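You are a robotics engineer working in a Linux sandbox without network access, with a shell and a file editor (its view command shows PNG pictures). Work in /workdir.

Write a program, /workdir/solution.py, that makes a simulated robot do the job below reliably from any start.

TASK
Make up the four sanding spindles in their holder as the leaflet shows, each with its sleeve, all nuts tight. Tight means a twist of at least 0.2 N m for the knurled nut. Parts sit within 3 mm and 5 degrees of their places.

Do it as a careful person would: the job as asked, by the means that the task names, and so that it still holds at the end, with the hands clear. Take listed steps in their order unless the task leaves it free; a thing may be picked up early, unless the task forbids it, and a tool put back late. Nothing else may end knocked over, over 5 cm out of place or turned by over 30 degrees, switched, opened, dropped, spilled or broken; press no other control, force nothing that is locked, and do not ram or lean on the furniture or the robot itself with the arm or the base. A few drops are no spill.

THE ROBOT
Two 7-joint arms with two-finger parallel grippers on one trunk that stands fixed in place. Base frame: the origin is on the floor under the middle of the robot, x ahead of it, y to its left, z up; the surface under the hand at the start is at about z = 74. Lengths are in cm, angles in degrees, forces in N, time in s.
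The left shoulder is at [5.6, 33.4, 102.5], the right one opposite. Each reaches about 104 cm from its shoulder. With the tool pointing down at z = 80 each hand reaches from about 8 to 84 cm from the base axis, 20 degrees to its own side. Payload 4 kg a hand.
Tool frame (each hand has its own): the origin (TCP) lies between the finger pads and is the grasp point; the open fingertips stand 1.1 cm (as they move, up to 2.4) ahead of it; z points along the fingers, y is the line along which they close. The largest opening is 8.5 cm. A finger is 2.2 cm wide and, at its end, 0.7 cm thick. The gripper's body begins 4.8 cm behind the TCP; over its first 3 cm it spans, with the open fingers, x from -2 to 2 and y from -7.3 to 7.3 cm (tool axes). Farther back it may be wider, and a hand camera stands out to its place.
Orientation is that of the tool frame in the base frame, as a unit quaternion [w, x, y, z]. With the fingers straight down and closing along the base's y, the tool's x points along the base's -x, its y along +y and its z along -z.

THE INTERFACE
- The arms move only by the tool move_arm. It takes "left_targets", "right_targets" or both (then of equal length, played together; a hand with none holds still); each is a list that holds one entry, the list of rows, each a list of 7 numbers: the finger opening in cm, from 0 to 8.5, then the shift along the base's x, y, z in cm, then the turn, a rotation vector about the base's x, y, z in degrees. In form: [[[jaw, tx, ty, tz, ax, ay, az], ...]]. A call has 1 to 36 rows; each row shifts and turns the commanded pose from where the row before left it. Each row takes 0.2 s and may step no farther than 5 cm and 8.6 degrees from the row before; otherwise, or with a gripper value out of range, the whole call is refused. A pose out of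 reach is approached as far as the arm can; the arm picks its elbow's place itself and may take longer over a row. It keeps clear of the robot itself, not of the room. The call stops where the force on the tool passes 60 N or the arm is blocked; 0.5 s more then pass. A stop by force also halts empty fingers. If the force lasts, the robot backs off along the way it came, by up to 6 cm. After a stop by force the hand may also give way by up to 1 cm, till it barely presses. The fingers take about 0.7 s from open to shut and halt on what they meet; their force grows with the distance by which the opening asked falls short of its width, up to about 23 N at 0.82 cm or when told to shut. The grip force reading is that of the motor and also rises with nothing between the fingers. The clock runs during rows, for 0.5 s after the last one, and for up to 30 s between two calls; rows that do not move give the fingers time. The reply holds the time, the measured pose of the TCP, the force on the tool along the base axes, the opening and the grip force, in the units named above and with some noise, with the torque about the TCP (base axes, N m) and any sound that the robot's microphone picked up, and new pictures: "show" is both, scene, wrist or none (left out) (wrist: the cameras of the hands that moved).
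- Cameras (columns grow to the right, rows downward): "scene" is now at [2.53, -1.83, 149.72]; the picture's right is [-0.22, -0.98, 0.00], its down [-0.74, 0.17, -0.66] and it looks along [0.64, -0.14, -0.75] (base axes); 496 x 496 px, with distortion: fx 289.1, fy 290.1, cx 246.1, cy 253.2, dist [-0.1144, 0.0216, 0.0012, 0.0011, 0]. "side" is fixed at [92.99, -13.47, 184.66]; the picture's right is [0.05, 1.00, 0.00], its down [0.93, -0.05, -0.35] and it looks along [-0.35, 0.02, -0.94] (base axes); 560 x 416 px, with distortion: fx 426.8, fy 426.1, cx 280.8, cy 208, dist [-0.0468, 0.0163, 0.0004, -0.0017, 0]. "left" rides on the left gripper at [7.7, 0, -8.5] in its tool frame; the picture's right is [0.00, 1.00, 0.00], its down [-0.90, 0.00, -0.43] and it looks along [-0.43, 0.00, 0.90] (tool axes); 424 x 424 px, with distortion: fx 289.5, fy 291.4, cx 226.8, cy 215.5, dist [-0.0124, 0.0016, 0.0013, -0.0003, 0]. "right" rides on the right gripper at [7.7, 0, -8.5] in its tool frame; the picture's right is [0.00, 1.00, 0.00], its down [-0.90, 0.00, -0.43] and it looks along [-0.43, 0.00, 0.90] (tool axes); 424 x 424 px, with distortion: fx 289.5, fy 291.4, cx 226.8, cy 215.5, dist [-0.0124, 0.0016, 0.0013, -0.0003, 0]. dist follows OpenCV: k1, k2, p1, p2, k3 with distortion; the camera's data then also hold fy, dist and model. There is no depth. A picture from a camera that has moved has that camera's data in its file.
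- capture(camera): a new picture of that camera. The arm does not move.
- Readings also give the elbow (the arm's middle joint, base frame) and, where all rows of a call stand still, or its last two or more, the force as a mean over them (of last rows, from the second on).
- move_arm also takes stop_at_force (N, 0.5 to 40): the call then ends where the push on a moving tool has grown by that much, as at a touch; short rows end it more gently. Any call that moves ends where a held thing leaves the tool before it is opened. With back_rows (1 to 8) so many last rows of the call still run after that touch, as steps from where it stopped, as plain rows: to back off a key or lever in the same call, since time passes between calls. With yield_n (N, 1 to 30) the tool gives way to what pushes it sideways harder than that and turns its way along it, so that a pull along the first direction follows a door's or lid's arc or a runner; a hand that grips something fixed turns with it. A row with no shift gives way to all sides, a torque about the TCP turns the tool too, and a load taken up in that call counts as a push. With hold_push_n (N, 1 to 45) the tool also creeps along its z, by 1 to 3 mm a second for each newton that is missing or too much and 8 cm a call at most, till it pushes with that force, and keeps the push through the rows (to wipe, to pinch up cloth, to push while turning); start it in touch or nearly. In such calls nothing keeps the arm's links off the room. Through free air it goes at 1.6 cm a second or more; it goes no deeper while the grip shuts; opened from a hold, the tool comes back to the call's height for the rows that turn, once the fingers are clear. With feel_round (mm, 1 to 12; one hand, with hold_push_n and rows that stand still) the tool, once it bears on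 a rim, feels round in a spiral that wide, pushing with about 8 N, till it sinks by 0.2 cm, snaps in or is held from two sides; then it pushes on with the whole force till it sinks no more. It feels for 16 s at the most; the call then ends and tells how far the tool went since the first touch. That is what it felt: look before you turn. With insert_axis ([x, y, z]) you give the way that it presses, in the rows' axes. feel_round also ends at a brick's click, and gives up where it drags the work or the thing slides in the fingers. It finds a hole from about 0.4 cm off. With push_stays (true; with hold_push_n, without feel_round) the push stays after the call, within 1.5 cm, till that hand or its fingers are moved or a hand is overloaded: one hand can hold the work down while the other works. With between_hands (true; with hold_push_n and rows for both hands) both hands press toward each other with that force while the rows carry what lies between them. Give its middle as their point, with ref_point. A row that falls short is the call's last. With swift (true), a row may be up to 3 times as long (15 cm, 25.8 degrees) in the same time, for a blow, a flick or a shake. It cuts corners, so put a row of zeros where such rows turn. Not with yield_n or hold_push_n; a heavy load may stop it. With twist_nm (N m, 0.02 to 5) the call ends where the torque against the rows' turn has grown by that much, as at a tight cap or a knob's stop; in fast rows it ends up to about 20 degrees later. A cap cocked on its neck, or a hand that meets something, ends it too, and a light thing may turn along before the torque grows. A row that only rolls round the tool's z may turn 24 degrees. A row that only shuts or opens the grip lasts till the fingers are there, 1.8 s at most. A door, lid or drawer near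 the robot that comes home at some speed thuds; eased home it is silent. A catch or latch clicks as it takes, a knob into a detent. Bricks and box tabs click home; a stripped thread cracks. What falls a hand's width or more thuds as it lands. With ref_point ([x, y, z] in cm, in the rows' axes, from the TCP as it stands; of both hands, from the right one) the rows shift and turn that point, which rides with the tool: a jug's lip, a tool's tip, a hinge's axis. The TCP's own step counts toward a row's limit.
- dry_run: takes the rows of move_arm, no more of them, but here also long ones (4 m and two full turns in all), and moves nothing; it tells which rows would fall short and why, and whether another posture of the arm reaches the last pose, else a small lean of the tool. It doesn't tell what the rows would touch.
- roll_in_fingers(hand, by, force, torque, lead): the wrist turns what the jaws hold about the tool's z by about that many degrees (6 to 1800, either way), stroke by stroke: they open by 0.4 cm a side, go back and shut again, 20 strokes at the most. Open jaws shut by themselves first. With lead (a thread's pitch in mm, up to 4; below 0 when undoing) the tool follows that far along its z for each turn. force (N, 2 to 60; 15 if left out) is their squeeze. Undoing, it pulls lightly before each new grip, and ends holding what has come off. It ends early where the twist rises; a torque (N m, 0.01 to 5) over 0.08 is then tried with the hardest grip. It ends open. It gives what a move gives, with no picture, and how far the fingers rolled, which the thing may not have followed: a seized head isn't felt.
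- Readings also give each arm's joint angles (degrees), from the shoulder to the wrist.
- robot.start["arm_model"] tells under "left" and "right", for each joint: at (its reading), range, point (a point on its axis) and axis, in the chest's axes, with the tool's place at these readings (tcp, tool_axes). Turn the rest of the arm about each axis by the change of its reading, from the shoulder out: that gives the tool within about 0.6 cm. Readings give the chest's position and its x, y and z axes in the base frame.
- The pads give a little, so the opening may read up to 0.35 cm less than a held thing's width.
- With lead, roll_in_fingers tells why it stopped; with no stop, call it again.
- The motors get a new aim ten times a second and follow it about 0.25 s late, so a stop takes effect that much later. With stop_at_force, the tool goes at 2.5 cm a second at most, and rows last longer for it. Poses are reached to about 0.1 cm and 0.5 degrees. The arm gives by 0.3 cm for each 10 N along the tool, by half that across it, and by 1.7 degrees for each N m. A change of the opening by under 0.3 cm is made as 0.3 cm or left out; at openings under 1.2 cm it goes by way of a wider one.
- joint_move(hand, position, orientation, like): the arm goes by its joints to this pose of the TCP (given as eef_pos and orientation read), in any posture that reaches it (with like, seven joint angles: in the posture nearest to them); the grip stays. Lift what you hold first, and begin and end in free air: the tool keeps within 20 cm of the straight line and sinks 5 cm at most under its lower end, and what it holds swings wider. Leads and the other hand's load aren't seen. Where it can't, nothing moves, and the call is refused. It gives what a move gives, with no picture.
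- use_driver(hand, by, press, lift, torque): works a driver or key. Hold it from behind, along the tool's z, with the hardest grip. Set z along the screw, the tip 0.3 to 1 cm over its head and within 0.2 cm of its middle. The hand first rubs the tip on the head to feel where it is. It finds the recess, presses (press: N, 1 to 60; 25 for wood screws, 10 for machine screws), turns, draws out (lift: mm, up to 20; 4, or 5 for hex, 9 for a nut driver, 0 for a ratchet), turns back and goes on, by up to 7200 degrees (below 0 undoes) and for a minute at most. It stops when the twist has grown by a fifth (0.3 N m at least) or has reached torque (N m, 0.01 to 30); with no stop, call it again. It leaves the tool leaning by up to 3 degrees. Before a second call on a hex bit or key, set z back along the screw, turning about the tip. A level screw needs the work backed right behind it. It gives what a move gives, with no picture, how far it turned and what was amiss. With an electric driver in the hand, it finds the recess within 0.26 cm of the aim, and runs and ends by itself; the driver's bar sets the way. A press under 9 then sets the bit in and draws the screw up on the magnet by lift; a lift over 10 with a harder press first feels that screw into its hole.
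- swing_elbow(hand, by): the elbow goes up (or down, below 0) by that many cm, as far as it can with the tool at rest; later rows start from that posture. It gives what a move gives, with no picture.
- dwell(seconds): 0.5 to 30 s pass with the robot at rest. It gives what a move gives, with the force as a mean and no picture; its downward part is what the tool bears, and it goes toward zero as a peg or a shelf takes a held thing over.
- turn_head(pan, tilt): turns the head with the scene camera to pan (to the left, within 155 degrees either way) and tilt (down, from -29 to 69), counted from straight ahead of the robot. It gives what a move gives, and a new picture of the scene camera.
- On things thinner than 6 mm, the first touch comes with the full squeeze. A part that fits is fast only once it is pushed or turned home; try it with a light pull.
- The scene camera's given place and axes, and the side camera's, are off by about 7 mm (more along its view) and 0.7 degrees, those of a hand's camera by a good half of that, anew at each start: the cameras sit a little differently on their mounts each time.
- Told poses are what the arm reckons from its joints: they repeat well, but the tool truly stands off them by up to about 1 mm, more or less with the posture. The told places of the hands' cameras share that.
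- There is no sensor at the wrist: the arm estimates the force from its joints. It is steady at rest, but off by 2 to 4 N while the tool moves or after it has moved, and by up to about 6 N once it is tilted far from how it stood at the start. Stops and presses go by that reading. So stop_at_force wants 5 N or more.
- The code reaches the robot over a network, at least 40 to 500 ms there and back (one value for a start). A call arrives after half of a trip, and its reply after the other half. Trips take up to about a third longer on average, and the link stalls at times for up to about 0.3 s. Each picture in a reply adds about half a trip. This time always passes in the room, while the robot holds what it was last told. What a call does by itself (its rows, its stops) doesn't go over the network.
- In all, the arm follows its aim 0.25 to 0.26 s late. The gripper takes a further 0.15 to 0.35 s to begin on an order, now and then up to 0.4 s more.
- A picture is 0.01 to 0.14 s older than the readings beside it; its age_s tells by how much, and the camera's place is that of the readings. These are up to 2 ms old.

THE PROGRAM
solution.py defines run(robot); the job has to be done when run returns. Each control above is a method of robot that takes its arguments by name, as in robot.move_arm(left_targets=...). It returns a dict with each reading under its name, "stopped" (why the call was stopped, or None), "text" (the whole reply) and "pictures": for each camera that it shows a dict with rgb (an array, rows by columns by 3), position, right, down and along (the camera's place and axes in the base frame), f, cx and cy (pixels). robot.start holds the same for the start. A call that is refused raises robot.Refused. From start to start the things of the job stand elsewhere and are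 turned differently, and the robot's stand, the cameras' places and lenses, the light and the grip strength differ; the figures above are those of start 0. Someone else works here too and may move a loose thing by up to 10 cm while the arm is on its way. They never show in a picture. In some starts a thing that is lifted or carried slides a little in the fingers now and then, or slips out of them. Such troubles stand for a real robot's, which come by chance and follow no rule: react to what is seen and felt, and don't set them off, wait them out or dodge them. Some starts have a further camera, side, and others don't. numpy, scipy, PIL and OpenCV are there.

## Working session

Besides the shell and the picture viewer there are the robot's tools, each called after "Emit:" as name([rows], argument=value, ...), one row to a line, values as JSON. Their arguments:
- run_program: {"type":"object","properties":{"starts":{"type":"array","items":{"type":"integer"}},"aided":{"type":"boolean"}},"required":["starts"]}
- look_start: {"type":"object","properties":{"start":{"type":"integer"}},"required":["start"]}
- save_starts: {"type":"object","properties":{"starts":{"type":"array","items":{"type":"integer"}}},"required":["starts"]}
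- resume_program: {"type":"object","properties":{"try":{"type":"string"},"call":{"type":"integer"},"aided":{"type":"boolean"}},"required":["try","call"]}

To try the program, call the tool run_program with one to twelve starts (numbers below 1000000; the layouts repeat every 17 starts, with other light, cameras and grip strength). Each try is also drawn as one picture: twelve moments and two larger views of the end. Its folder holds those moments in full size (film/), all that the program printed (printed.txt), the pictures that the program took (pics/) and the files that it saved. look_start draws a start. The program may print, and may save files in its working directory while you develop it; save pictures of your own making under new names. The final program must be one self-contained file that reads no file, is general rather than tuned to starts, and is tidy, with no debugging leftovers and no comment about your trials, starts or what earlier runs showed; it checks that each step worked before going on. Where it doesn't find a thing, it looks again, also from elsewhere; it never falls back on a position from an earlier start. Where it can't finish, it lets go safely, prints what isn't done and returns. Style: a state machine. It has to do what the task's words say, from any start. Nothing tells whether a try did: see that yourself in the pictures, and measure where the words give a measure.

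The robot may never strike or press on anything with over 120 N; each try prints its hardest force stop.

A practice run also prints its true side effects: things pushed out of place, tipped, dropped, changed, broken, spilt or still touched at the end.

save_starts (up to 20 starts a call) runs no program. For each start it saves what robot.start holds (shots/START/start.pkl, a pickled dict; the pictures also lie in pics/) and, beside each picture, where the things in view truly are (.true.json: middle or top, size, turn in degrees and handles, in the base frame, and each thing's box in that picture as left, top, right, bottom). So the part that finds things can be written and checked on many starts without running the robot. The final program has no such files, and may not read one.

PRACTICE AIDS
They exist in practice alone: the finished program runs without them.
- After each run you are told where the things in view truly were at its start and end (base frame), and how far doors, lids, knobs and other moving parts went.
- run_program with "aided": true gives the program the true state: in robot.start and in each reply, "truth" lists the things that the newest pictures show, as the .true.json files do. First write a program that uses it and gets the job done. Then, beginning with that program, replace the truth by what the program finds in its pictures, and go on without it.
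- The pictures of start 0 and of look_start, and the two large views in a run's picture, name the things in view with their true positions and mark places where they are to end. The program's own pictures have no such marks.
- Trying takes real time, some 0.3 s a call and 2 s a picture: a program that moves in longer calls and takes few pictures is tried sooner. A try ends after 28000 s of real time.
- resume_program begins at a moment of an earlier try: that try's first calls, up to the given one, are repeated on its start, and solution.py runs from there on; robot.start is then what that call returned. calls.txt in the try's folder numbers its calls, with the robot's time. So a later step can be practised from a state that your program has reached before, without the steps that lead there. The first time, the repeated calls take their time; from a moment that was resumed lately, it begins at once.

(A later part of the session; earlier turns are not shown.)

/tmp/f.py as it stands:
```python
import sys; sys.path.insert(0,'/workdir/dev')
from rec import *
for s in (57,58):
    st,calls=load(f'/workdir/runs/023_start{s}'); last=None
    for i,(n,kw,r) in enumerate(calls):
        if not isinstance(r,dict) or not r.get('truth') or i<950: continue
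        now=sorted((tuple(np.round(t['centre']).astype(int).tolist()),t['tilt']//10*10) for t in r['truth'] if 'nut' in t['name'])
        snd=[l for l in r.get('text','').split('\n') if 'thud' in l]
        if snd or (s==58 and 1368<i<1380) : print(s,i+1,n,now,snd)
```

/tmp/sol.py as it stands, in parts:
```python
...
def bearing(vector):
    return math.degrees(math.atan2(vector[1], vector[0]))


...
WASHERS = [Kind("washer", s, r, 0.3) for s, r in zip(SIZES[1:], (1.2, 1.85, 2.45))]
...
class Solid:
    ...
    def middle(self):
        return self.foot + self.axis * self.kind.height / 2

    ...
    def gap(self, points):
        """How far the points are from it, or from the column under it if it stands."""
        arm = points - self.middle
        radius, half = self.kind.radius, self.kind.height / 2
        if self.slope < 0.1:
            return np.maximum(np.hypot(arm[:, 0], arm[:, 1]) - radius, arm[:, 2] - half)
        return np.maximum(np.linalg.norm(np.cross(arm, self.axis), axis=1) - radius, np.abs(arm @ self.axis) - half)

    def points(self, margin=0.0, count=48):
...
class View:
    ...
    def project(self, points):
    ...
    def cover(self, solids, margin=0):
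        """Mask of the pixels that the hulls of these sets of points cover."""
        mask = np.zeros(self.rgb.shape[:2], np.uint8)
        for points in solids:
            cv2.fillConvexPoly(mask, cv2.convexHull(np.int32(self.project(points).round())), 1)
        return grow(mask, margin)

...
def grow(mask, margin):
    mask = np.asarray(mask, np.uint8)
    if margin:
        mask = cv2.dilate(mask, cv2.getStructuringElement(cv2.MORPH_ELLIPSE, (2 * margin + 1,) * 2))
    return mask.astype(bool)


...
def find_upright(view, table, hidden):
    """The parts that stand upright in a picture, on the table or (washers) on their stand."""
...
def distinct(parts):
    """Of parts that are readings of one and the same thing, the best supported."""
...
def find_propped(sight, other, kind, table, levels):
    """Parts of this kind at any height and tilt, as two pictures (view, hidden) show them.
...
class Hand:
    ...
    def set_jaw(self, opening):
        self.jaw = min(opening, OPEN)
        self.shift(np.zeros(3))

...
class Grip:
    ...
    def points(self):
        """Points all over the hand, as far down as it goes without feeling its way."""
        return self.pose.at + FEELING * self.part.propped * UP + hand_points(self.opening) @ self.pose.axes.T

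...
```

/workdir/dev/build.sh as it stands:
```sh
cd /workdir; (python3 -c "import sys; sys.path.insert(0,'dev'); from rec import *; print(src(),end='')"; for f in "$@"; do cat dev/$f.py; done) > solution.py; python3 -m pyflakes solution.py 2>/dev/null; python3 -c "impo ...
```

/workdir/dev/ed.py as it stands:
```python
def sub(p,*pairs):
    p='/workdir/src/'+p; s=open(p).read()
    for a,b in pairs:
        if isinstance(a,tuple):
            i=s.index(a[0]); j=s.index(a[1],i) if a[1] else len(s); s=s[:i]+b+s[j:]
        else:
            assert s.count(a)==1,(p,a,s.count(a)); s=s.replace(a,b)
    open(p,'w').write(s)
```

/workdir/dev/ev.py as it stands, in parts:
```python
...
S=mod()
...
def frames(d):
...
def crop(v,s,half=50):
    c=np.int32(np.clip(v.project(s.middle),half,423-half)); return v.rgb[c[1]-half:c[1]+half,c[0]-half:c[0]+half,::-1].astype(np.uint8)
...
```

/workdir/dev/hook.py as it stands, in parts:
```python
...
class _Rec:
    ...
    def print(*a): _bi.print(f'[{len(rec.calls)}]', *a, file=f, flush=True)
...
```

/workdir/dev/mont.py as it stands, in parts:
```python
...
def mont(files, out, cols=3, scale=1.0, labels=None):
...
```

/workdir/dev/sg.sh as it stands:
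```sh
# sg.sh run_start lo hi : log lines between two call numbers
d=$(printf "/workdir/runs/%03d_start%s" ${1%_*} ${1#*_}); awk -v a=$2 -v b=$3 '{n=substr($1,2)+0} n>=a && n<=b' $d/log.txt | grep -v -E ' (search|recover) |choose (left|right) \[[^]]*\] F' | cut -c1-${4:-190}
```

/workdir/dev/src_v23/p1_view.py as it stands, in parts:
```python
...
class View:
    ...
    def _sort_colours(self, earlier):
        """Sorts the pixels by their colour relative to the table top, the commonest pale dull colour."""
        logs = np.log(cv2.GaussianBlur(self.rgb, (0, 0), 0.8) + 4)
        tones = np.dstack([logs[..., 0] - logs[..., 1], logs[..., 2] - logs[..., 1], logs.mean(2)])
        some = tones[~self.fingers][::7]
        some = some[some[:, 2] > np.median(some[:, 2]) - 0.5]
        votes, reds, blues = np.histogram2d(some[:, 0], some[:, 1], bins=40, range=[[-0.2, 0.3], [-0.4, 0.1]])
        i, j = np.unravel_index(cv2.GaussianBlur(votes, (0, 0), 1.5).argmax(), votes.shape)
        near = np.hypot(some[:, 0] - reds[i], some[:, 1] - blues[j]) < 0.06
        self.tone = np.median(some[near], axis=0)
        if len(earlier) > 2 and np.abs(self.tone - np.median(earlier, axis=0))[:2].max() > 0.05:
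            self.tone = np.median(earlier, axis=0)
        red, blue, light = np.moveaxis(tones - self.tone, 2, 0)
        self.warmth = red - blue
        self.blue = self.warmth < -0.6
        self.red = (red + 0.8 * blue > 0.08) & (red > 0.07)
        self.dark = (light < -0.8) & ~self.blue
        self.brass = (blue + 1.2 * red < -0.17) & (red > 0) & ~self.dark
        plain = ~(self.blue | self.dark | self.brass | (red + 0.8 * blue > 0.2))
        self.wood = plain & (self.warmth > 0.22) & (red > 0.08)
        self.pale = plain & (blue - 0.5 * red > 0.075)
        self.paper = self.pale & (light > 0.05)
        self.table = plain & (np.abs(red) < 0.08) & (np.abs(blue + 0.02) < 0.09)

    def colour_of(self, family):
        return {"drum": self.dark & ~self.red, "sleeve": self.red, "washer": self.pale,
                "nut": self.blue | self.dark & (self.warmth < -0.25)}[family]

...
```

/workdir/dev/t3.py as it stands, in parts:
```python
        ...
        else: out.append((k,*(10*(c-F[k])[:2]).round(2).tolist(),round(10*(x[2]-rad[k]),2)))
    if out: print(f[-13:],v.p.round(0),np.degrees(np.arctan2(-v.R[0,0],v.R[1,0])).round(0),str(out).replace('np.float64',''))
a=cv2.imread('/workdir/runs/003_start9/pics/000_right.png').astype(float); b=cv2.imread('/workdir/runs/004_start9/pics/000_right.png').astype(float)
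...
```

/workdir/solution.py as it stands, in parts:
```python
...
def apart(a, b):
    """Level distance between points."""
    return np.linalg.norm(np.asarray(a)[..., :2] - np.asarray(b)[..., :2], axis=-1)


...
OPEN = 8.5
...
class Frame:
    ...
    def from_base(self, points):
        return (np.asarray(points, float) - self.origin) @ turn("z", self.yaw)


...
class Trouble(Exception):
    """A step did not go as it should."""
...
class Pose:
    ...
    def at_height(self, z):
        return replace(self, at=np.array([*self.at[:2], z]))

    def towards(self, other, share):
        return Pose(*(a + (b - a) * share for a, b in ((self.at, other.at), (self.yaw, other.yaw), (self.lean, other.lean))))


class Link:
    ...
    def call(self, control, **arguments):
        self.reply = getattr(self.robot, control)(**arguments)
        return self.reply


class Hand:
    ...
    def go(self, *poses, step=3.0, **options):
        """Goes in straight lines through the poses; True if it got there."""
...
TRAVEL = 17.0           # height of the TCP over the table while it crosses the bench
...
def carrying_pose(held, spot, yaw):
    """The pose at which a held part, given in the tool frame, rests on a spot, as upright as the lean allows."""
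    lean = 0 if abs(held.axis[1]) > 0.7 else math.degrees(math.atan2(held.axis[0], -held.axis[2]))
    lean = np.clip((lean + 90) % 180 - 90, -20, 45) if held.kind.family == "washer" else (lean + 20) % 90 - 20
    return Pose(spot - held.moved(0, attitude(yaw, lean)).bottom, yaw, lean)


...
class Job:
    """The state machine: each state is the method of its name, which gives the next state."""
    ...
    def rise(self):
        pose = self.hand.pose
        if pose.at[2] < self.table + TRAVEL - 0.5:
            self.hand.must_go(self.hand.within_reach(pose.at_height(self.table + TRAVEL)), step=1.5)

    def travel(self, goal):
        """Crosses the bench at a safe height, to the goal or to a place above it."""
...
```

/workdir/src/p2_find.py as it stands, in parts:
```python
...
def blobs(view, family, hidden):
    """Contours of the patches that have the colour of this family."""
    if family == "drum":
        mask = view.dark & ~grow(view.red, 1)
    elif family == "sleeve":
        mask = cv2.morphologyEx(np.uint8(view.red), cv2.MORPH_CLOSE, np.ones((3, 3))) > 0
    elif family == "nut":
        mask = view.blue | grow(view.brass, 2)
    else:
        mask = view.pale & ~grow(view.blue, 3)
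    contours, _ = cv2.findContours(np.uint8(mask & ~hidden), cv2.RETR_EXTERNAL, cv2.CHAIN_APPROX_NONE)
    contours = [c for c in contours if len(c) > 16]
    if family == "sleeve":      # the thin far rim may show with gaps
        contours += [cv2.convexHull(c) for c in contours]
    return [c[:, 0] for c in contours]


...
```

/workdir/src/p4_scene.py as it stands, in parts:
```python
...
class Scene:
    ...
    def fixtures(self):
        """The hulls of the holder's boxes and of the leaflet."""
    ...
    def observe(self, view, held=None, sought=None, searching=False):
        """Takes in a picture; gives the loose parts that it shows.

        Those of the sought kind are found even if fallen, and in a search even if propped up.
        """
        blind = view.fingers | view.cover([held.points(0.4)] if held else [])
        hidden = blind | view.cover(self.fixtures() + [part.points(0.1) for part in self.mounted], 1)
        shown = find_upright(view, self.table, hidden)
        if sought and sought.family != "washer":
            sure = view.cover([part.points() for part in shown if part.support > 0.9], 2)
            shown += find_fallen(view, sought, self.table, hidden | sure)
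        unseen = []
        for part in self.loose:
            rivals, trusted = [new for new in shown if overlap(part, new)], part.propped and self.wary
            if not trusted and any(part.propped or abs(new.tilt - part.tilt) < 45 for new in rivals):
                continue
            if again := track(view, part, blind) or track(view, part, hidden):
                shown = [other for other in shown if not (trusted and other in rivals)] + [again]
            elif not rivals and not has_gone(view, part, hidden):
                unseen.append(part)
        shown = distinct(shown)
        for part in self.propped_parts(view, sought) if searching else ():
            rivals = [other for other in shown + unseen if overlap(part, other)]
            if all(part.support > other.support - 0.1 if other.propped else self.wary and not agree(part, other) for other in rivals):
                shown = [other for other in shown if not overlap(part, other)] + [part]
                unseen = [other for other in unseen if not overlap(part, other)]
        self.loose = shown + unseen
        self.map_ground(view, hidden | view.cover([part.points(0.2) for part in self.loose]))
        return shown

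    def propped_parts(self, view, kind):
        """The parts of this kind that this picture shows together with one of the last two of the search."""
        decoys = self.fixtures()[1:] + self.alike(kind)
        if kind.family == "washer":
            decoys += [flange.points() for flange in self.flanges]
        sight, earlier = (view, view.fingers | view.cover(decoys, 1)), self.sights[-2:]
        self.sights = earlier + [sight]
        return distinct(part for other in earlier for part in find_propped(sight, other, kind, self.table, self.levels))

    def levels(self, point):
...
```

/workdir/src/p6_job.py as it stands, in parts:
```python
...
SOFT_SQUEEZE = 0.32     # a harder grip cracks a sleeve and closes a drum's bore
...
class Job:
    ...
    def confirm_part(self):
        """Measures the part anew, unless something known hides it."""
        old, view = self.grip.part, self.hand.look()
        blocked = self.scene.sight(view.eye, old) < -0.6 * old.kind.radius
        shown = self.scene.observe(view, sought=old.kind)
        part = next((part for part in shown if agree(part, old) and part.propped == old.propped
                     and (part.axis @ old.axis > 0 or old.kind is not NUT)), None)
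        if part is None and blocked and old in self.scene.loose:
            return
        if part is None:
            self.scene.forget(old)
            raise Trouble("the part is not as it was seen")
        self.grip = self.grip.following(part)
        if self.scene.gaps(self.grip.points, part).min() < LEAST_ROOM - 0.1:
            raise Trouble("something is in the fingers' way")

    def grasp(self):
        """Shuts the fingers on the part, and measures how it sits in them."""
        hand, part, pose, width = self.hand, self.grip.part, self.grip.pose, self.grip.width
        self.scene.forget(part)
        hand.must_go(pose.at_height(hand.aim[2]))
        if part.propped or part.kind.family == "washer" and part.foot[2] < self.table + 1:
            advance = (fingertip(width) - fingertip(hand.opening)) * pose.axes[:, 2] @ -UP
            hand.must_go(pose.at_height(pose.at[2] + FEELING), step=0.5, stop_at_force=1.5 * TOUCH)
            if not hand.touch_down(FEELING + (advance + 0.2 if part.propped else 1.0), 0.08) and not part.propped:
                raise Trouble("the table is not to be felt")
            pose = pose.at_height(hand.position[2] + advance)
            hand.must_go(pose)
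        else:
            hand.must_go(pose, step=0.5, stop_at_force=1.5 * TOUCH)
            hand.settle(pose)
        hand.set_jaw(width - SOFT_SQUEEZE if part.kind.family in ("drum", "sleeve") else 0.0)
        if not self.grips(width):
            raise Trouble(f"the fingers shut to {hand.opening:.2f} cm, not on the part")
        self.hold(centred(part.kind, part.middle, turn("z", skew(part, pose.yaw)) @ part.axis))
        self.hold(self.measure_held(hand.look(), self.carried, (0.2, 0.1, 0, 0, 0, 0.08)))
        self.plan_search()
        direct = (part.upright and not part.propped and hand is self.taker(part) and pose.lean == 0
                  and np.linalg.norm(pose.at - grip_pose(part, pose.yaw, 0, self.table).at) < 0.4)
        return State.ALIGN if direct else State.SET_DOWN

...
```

View /workdir/dev/m.png

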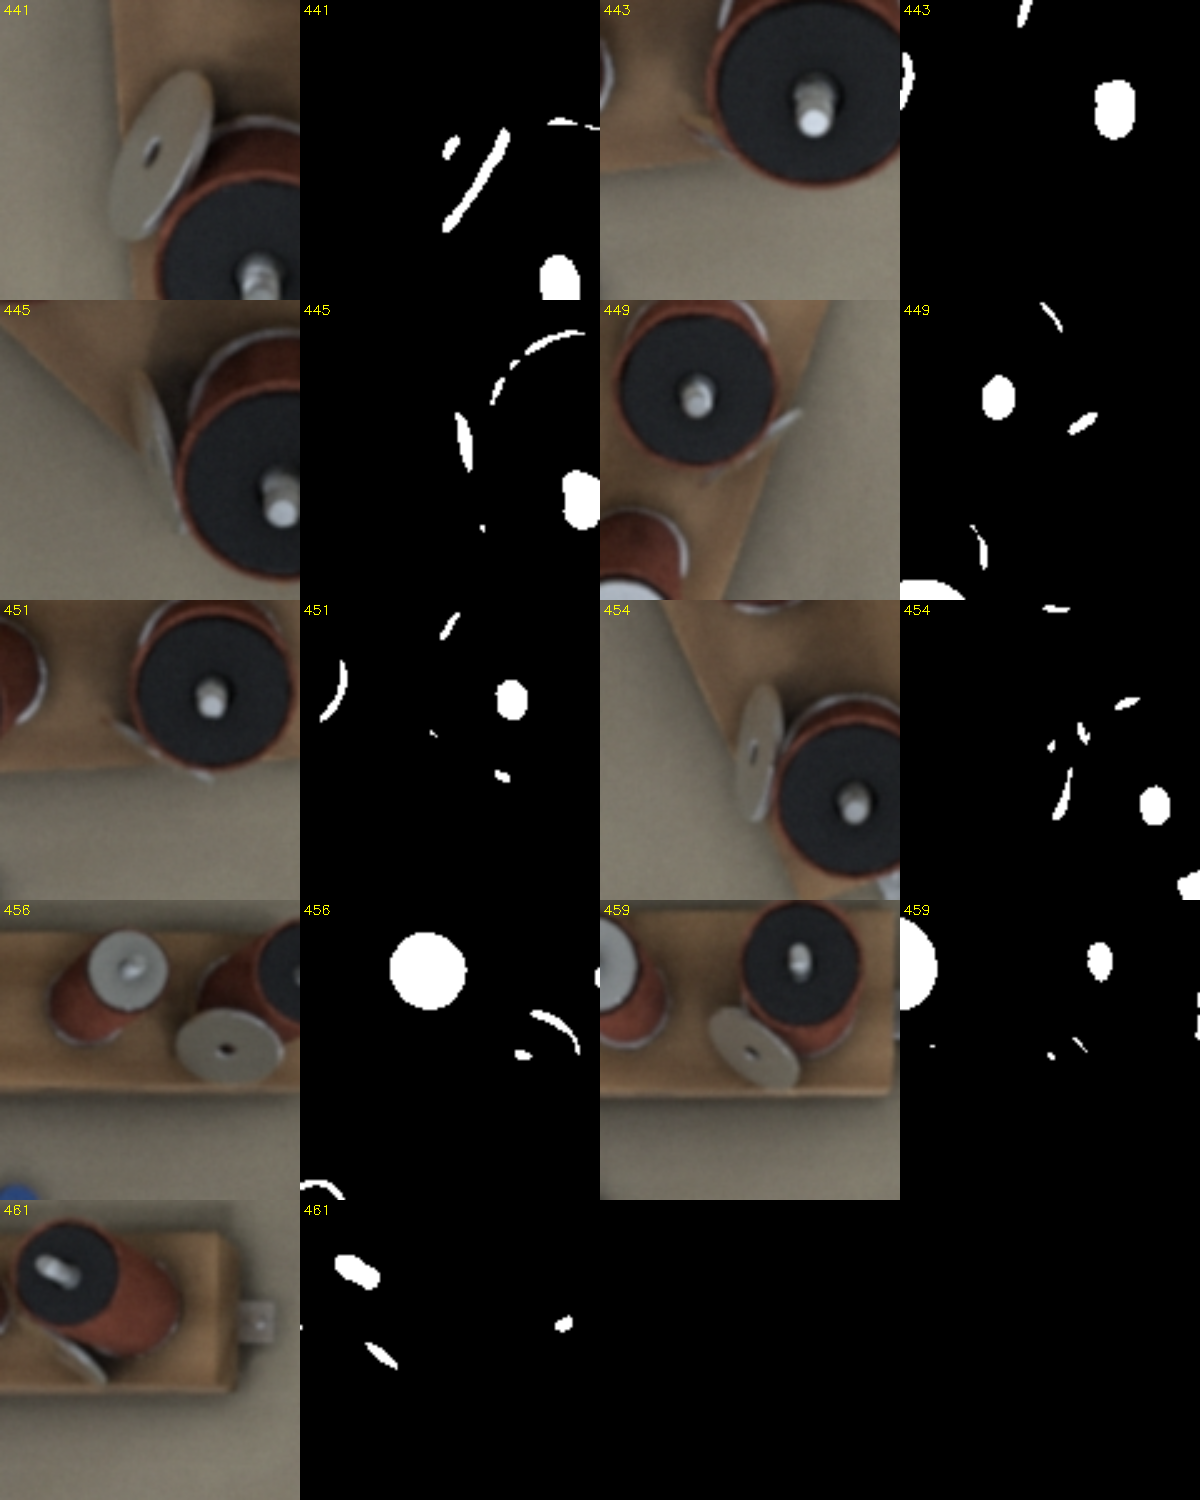

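```bash
cd /workdir; cat > /tmp/e.py <<'EOF'
import sys; sys.path.insert(0,'/workdir/dev')
from ed import sub
sub('p4_scene.py',
('''        shown = find_upright(view, self.table, hidden)
''','''        if sought in WASHERS:   # a steep washer mirrors the table; in front of the holder it stands out all the same
            behind = view.cover(self.fixtures()[:1] + [part.points() for part in self.mounted])
            view.pale |= grow(~grow(~(view.table & behind), 3), 3)
        shown = find_upright(view, self.table, hidden)
'''),
('''        return distinct(part for other in earlier for part in find_propped(sight, other, kind, self.table, self.levels))
''','''        parts = [part for other in earlier for part in find_propped(sight, other, kind, self.table, self.levels)]
        return distinct(part for part in parts if all(other.gap(part.points()).min() > -0.5 for other in self.mounted))
'''))
EOF
python3 /tmp/e.py; cd dev; cat > /tmp/t.py <<'EOF'
import sys; sys.path.insert(0,'/workdir/dev')
from ev import *
d,lo,hi,k=sys.argv[1],int(sys.argv[2]),int(sys.argv[3]),S.WASHERS[int(sys.argv[4])]
r,s=d.split('_'); sc0=None; ims=[]
for v,sc in frames(f'/workdir/runs/{int(r):03d}_start{s}'):
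    if not lo<=v.i<=hi: continue
    if sc0 is None: sc0=sc; sc0.mounted=[m for m in sc.mounted if m.foot[2]>77.1 and m.t['tilt']<10]
    t=[t for t in v.T if t.kind==k]
    sh=[p for p in sc0.observe(v,sought=k,searching=True) if p.kind==k]
    print(v.i,v.eye.round(0),t and (t[0].middle,t[0].t['tilt']),[(p.middle.round(2),round(p.tilt),round(S.bearing(p.axis)),round(p.support,2),round(p.visible,2)) for p in sh])
    if t:
        ims.append((cv2.resize(crop(v,t[0],50),None,fx=2,fy=2),str(v.i)))
        m=(v.pale*255).astype(np.uint8); c=np.int32(np.clip(v.project(t[0].middle),50,423-50)); m=m[c[1]-50:c[1]+50,c[0]-50:c[0]+50]
        ims.append((cv2.resize(np.dstack([m]*3),None,fx=2,fy=2),str(v.i)))
mont([i[0] for i in ims[:24]],'/workdir/dev/m.png',6,1,[i[1] for i in ims[:24]])
for p in sc0.loose:
    if p.kind==k:
        for hand in ():pass
EOF
cp /tmp/t.py st.py; python3 st.py 25_67 441 494 2 | sed 's/np.float64//g;s/array//g' | cut -c1-200
```

```text
441 [ 63. -29.  99.] (([ 59.9, -33.5,  79. ]), 69) []
443 [ 70. -37.  99.] (([ 59.9, -33.5,  79. ]), 69) []
445 [ 68. -30.  99.] (([ 59.9, -33.5,  79. ]), 69) []
449 [ 65. -41. 105.] (([ 59.9, -33.5,  79. ]), 69) []
451 [ 69. -36. 105.] (([ 59.9, -33.5,  79. ]), 69) []
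454 [ 65. -31. 105.] (([ 59.9, -33.5,  79. ]), 69) []
456 [ 51. -12. 116.] (([ 59.9, -33.5,  79. ]), 69) []
459 [ 53. -36. 115.] (([ 59.9, -33.5,  79. ]), 69) []
461 [ 51. -60. 116.] (([ 59.9, -33.5,  79. ]), 69) []
463 [ 75. -60. 116.] (([ 59.9, -33.5,  79. ]), 69) []
466 [ 75. -36. 116.] (([ 59.9, -33.5,  79. ]), 69) []
468 [ 75. -12. 116.] (([ 59.9, -33.5,  79. ]), 69) []
473 [ 75.   6. 117.] (([ 59.9, -33.5,  79. ]), 69) []
475 [ 75.  24. 117.] (([ 59.9, -33.5,  79. ]), 69) []
477 [ 61.  22. 117.] (([ 59.9, -33.5,  79. ]), 69) []
479 [ 52.  22. 116.] (([ 59.9, -33.5,  79. ]), 69) []
482 [ 51.   2. 117.] (([ 59.9, -33.5,  79. ]), 69) []
484 [ 61.   2. 117.] (([ 59.9, -33.5,  79. ]), 69) []
490 [ 61. -12. 116.] (([ 59.9, -33.5,  79. ]), 69) []
492 [ 61. -36. 116.] (([ 59.9, -33.5,  79. ]), 69) []
494 [ 61. -60. 116.] (([ 59.9, -33.5,  79. ]), 69) []
```

View /workdir/dev/m.png

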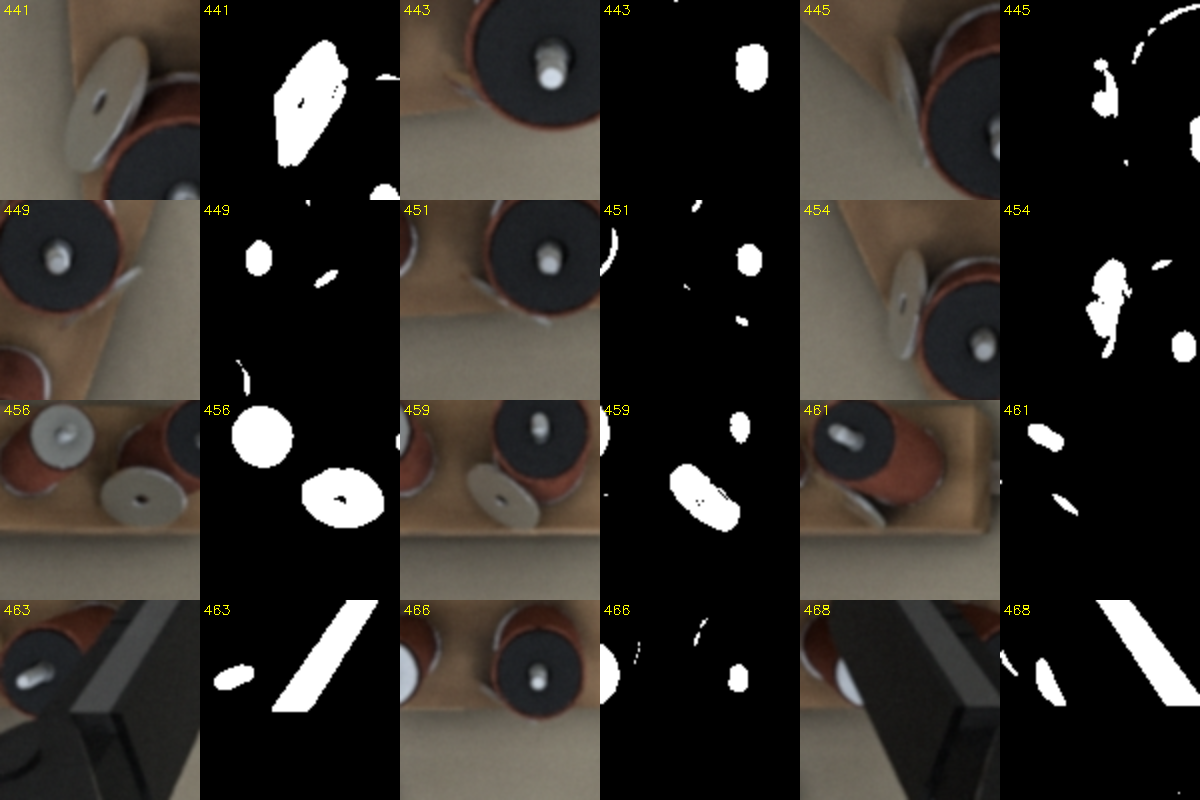

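```bash
cd /workdir; cat > /tmp/e.py <<'EOF'
import sys; sys.path.insert(0,'/workdir/dev')
from ed import sub
sub('p4_scene.py',
('''            view.pale |= grow(~grow(~(view.table & behind), 3), 3)
''','''            view.mirrored = grow(~grow(~(view.table & behind), 3), 3)
'''),
('''view.fingers | view.cover(decoys, 1)), self.sights[-2:]''','''view.fingers | view.cover(decoys, 1) & ~grow(view.mirrored, 3)), self.sights[-2:]'''))
sub('p1_view.py',
('''        self.table = plain & (np.abs(red) < 0.08) & (np.abs(blue + 0.02) < 0.09)
''','''        self.table = plain & (np.abs(red) < 0.08) & (np.abs(blue + 0.02) < 0.09)
        self.mirrored = np.zeros_like(plain)    # the table's colour where the table is known not to be
'''),
('''"washer": self.pale,''','''"washer": self.pale | self.mirrored,'''))
sub('p2_find.py',('''        mask = view.pale & ~grow(view.blue, 3)''','''        mask = view.colour_of(family) & ~grow(view.blue, 3)'''))
EOF
python3 /tmp/e.py; cd dev; sed -i 's/m=(v.pale\*255)/m=(v.colour_of("washer")*255)/' st.py; python3 st.py 25_67 441 494 2 | sed 's/np.float64//g;s/array//g' | cut -c1-200
```

```text
441 [ 63. -29.  99.] (([ 59.9, -33.5,  79. ]), 69) []
443 [ 70. -37.  99.] (([ 59.9, -33.5,  79. ]), 69) []
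445 [ 68. -30.  99.] (([ 59.9, -33.5,  79. ]), 69) []
449 [ 65. -41. 105.] (([ 59.9, -33.5,  79. ]), 69) []
451 [ 69. -36. 105.] (([ 59.9, -33.5,  79. ]), 69) []
454 [ 65. -31. 105.] (([ 59.9, -33.5,  79. ]), 69) []
456 [ 51. -12. 116.] (([ 59.9, -33.5,  79. ]), 69) []
459 [ 53. -36. 115.] (([ 59.9, -33.5,  79. ]), 69) [(([ 60.09, -33.68,  79.07]), 66, 151, (0.89), (0.76))]
461 [ 51. -60. 116.] (([ 59.9, -33.5,  79. ]), 69) []
463 [ 75. -60. 116.] (([ 59.9, -33.5,  79. ]), 69) []
466 [ 75. -36. 116.] (([ 59.9, -33.5,  79. ]), 69) []
468 [ 75. -12. 116.] (([ 59.9, -33.5,  79. ]), 69) []
473 [ 75.   6. 117.] (([ 59.9, -33.5,  79. ]), 69) []
475 [ 75.  24. 117.] (([ 59.9, -33.5,  79. ]), 69) []
477 [ 61.  22. 117.] (([ 59.9, -33.5,  79. ]), 69) []
479 [ 52.  22. 116.] (([ 59.9, -33.5,  79. ]), 69) []
482 [ 51.   2. 117.] (([ 59.9, -33.5,  79. ]), 69) []
484 [ 61.   2. 117.] (([ 59.9, -33.5,  79. ]), 69) []
490 [ 61. -12. 116.] (([ 59.9, -33.5,  79. ]), 69) [(([ 60.07, -33.59,  79.07]), 68, 148, (0.88), (1.0))]
492 [ 61. -36. 116.] (([ 59.9, -33.5,  79. ]), 69) []
494 [ 61. -60. 116.] (([ 59.9, -33.5,  79. ]), 69) []
```

```bash
cd /workdir; cat > /tmp/e.py <<'EOF'
import sys; sys.path.insert(0,'/workdir/dev')
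from ed import sub
sub('p6_job.py',
('''        """Measures the part anew, unless something known hides it."""
''','''        """Measures the part anew. One that is hidden or propped up may not show well, but must not have gone."""
'''),
('''        if part is None and blocked and old in self.scene.loose:''','''        if part is None and (blocked or old.propped) and old in self.scene.loose:'''),
('''        hand.set_jaw(width - SOFT_SQUEEZE if part.kind.family in ("drum", "sleeve") else 0.0)
''','''        hand.set_jaw(width - (SOFT_SQUEEZE if part.kind.family in ("drum", "sleeve") else 1.1 if part.propped else width))
'''))
EOF
python3 /tmp/e.py; cat dev/replay.py; cat dev/exp6.py; sed -n 434,440p runs/025_start67/calls.txt | cut -c1-200
```

```text
# ---- development: the first calls are answered from an earlier try's record
class _Replay:
    def __init__(s, robot, path, n):
        s._r = robot; s.start, s.old = _pk.load(open(path + '/rec.pkl', 'rb')); s.n = n; s.i = 0; s.Refused = robot.Refused
    def __getattr__(s, name):
        def g(**kw):
            s.i += 1
            if s.i > s.n: return getattr(s._r, name)(**kw)
            assert s.old[s.i - 1][0] == name, (s.i, name, s.old[s.i - 1][:2])
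            return s.old[s.i - 1][2]
        return g
_run2 = run
def run(robot): _run2(_Replay(robot, *_REPLAY))


# ---- experiment: drop parts on purpose over the stand or the holder
import random as _rd
_init = Job.__init__
def _i(self, robot):
    _init(self, robot); _rd.seed(int(robot.start['left_eef_pos'][0] * 100) + _SEED)
    self.steps = _STEPS(self.steps)
Job.__init__ = _i
_al = Job.align
def _align(self):
    st = self.step; st.n = getattr(st, 'n', 0) + 1; hand = self.hand; sc = self.scene
    if st.n > _DROPS.get(st.kind.family, 0): return _al(self)
    for _ in range(200):
        if st.kind.family in ('washer', 'nut') and _rd.random() < _STAND and sc.board.any():
            B = sc.grid[sc.board]; spot = B[_rd.randrange(len(B))] + [_rd.uniform(-1.5, 1.5), _rd.uniform(-1.5, 1.5), _rd.uniform(5, 10)]
        else:
            spot = sc.holder.to_base([_rd.uniform(-3, 28), _rd.uniform(-5.5, 5.5), _rd.uniform(10.5, 14)])
        pose = carrying_pose(self.held, spot, hand.yaw_at(spot, _rd.choice([120, 180, 220])))
        if can_work(hand, pose, self.table) and sc.clearance(pose, hand_points(OPEN)) > 1: break
    self.travel(pose); hand.must_go(pose); hand.set_jaw(hand.opening + 2); st.setbacks = 0; st.failed.clear()
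    r = self.link.call('dwell', seconds=1.5); r = self.link.robot.capture(camera=hand.name)
    T = [t for t in r.get('truth') or [] if all(w in t['name'] for w in str(st.kind).split()) and not any(apart(t['centre'], m.foot) < .5 and m.kind == st.kind for m in sc.mounted)]
    T = min(T, key=lambda t: apart(t['centre'], spot), default=None)
    raise Trouble(f'DROP over {sc.holder.from_base(spot).round(1)} -> ' + (f"{sc.holder.from_base(T['centre']).round(1)} tilt {T['tilt']}" if T else 'unseen'))
_align.__name__ = 'align'
Job.align = _align
434 704.0 s move_arm
435 704.1 s capture
436 707.0 s move_arm
437 709.7 s move_arm
438 711.3 s move_arm
439 712.6 s move_arm
440 714.1 s swing_elbow
```

```bash
cd /workdir; sh dev/build.sh trace hook replay; echo "_REPLAY=('/workdir/runs/025_start67',437)" >> solution.py; tail -3 solution.py
```

```text
1843 solution.py
_run2 = run
def run(robot): _run2(_Replay(robot, *_REPLAY))
_REPLAY=('/workdir/runs/025_start67',437)
```

Emit:
resume_program(try="runs/025_start67", call=437, aided=true)

```text
start 67: the program ran to its end; ended at 2144 s after 563 calls; force stops 0; side effects: none; picture: runs/026_start67/film.png
truly, at the start (base frame, cm): thin sanding sleeve middle [60.0, 15.5, 76.5], turned 20.0 degrees; small sanding sleeve middle [70.2, -53.4, 76.5], turned -5.0 degrees; small rubber drum middle [46.1, -66.5, 76.5], turned 170.0 degrees; small washer middle [71.2, 13.6, 76.3], turned -81.0 degrees; medium sanding sleeve middle [79.1, -49.6, 76.5], turned 86.0 degrees; medium rubber drum middle [59.5, -51.4, 76.5], turned -95.0 degrees; medium washer middle [72.1, 7.9, 76.3], turned -81.0 degrees; large sanding sleeve middle [70.3, -42.0, 76.5], turned -18.0 degrees; large rubber drum middle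 [46.4, -34.1, 76.5], turned 82.0 degrees; large washer middle [70.2, 19.8, 76.3], turned -81.0 degrees; knurled nut middle [51.1, -0.7, 74.7], turned 63.0 degrees; knurled nut middle [56.3, -12.4, 74.7], turned -157.0 degrees; knurled nut middle [51.8, -23.5, 74.7], turned 159.0 degrees; knurled nut middle [73.4, -4.6, 74.7], turned -117.0 degrees; washer stand middle [71.5, 11.4, 75.4], turned -81.0 degrees
truly, at the end (base frame, cm): thin sanding sleeve middle [62.8, -12.0, 79.7], turned 52.0 degrees; small sanding sleeve middle [62.8, -19.0, 79.7], turned 87.0 degrees; small rubber drum middle [62.8, -19.0, 79.7], turned -80.0 degrees; small washer middle [62.8, -18.9, 82.3], turned -51.0 degrees; medium sanding sleeve middle [62.9, -27.0, 79.7], turned 155.0 degrees; medium rubber drum middle [62.8, -27.0, 79.7], turned -4.0 degrees; medium washer middle [62.9, -26.9, 82.3], turned -37.0 degrees; large sanding sleeve middle [62.9, -35.8, 79.7], turned 94.0 degrees; large rubber drum middle [62.8, -35.8, 79.7], turned 158.0 degrees; large washer middle [62.8, -35.7, 82.3], turned -9.0 degrees; knurled nut middle [62.8, -12.0, 82.9], turned -13.0 degrees; knurled nut middle [62.8, -27.0, 83.2], turned 78.0 degrees; knurled nut middle [62.8, -19.0, 83.2], turned 158.0 degrees; knurled nut middle [62.8, -35.8, 83.2], turned -126.0 degrees
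```

```bash
cd /workdir; sh dev/sg.sh 26_67 437 540 | cut -c1-190 | head -50
```

```text
[437] large washer on the large spindle: the right hand stopped: stopped in row 10 (right hand): the held thing left the tool; the commanded pose is now the measured one
[441]    on spindle None
[443]    on spindle None
[445]    on spindle None
[445] t745 check right [ 62.87 -35.82  91.06] F[-0.1, 0.2, 1.3]
[449]    sees []
[451]    sees []
[454]    sees []
[456]    sees []
[459]    sees ['[ 60.04 -33.57  79.15] t69 y148 P s0.89']
[459] t767 choose right [ 60.16 -33.64  79.09] w50 l0 c7.4
[462]    sees ['[ 59.97 -33.54  79.14] t70 y148 P s0.85']
[464]    sees ['[ 59.88 -33.56  79.11] t70 y149 P s0.84']
[464] t776 approach right [ 59.99 -33.51  85.88] F[0.5, 2.3, 2.2]
[470] large washer on the large spindle: the part does not sit in the fingers as it should
[479] large washer on the large spindle: the right hand stopped: stopped in row 1 (right hand): the held thing left the tool; the commanded pose is now the measured one
[486]    sees ['[ 64.36 -49.22  74.17] t0 y0 s1.00']
[488]    sees ['[ 64.33 -49.24  74.17] t0 y0 s1.00']
[491]    sees ['[ 64.32 -49.27  74.17] t0 y0 s1.00']
[491] t820 choose right [ 64.32 -49.27  74.02] w165 l0 c0.0
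[493]    sees ['[ 64.28 -49.24  74.17] t0 y0 s1.00']
[495]    sees ['[ 64.26 -49.23  74.17] t0 y0 s0.99']
[495] t826 approach right [ 64.25 -49.28  78.69] F[1.8, 0.2, 1.4]
[502] t838 measure_held [ 64.29 -49.23  74.02] d[ 0.03 -0.    0.  ] tilt 0.0 g-0.07 s0.88 v0.81 o4.85 gf30.7
[502] t838 grasp right [ 64.3  -49.23  76.18] F[-0.9, 0.9, 4.1] foot -0.00
[507] t846 measure_held [ 62.86 -35.83  85.24] d[ 0.01  0.   -0.  ] tilt 0.7 g-0.06 s0.86 v0.80 o4.85 gf30.9
[508] t848 align right [ 62.84 -35.82  86.35] F[1.4, 1.4, 0.9] foot 10.16
[509]    let go at 8.17 F[2.1, 0.0, 4.1]
[511] t855 fit right [ 62.8  -35.81  91.14] F[2.4, -0.5, -0.5]
[513]    on spindle [-0.02  0.01 -0.06] tilt 0 s0.81 v1.00
[513] t856 check right [ 62.8  -35.81  91.11] F[2.4, -0.2, -0.7]
[513] t856 next_step ===== nut on the thin spindle
[513] t856 choose right [51.1  -0.74 74.02] w165 l0 c0.0
[515]    sees ['[51.12 -0.7  74.77] t0 y0 s0.99', '[ 56.36 -12.4   74.77] t0 y0 s0.95']
[517]    sees ['[51.12 -0.65 74.77] t0 y0 s0.97']
[517] t863 approach right [51.11 -0.64 80.48] F[0.5, 0.7, 2.2]
[525] t871 measure_held [51.13 -0.7  74.02] d[-0.03  0.04 -0.  ] tilt 0.0 g-0.00 s0.92 v0.60 o2.65 gf30.5
[525] t871 grasp right [51.12 -0.71 76.88] F[-1.6, 1.3, 0.4] foot -0.00
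[529] t877 measure_held [ 62.91 -11.91  85.24] d[-0.01 -0.01 -0.01] tilt 0.3 g-0.02 s0.90 v0.61 o2.65 gf31.2
[531] t880 align right [ 62.84 -11.99  87.13] F[1.6, 1.5, 3.0] foot 10.24
[533] t887 fit right [ 62.82 -11.98  85.82] F[0.5, 0.3, 5.6] foot 8.93
```

```bash
cd /workdir; cat > dev/exp7.py <<'EOF'


# ---- experiment: let go of parts on purpose somewhere on the way to the spindle
import random as _rd
_init = Job.__init__
def _i(self, robot):
    _init(self, robot); _rd.seed(int(robot.start['left_eef_pos'][0] * 100) + _SEED)
    self.steps = _STEPS(self.steps)
Job.__init__ = _i
_al = Job.align
def _align(self):
    st = self.step; st.n = getattr(st, 'n', 0) + 1; hand = self.hand; sc = self.scene
    if st.n > _DROPS.get(st.kind.family, 0): return _al(self)
    _, yaw, axis = self.stations[st.spindle]
    self.rise()
    end = carrying_pose(self.held, axis, yaw).at_height(self.table + TRAVEL); start = hand.pose
    share = 1 - _rd.uniform(0, _FAR) / max(apart(start.at, end.at), _FAR)
    if share > 0.2: self.travel(start.towards(end, share - 0.15))
    hand.jaw = min(OPEN, hand.opening + 2); hand.go(start.towards(end, share), step=1.5); st.setbacks = 0; st.failed.clear()
    spot = hand.position
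    r = self.link.call('dwell', seconds=1.5); r = self.link.robot.capture(camera=hand.name)
    T = [t for t in r.get('truth') or [] if all(w in t['name'] for w in str(st.kind).split()) and not any(apart(t['centre'], m.foot) < .5 and m.kind == st.kind for m in sc.mounted)]
    T = min(T, key=lambda t: apart(t['centre'], spot), default=None)
    raise Trouble(f'DROP over {sc.holder.from_base(spot).round(1)} -> ' + (f"{sc.holder.from_base(T['centre']).round(1)} tilt {T['tilt']}" if T else 'unseen'))
_align.__name__ = 'align'
Job.align = _align
EOF
sh dev/build.sh trace hook exp7; cat >> solution.py <<'EOF'
_SEED=1; _FAR=12.0; _DROPS={'washer':3,'nut':4,'sleeve':1,'drum':1}
_STEPS=lambda s:s[:10]+[s[12]]
EOF
python3 -c "import solution"
```

```text
1854 solution.py
```

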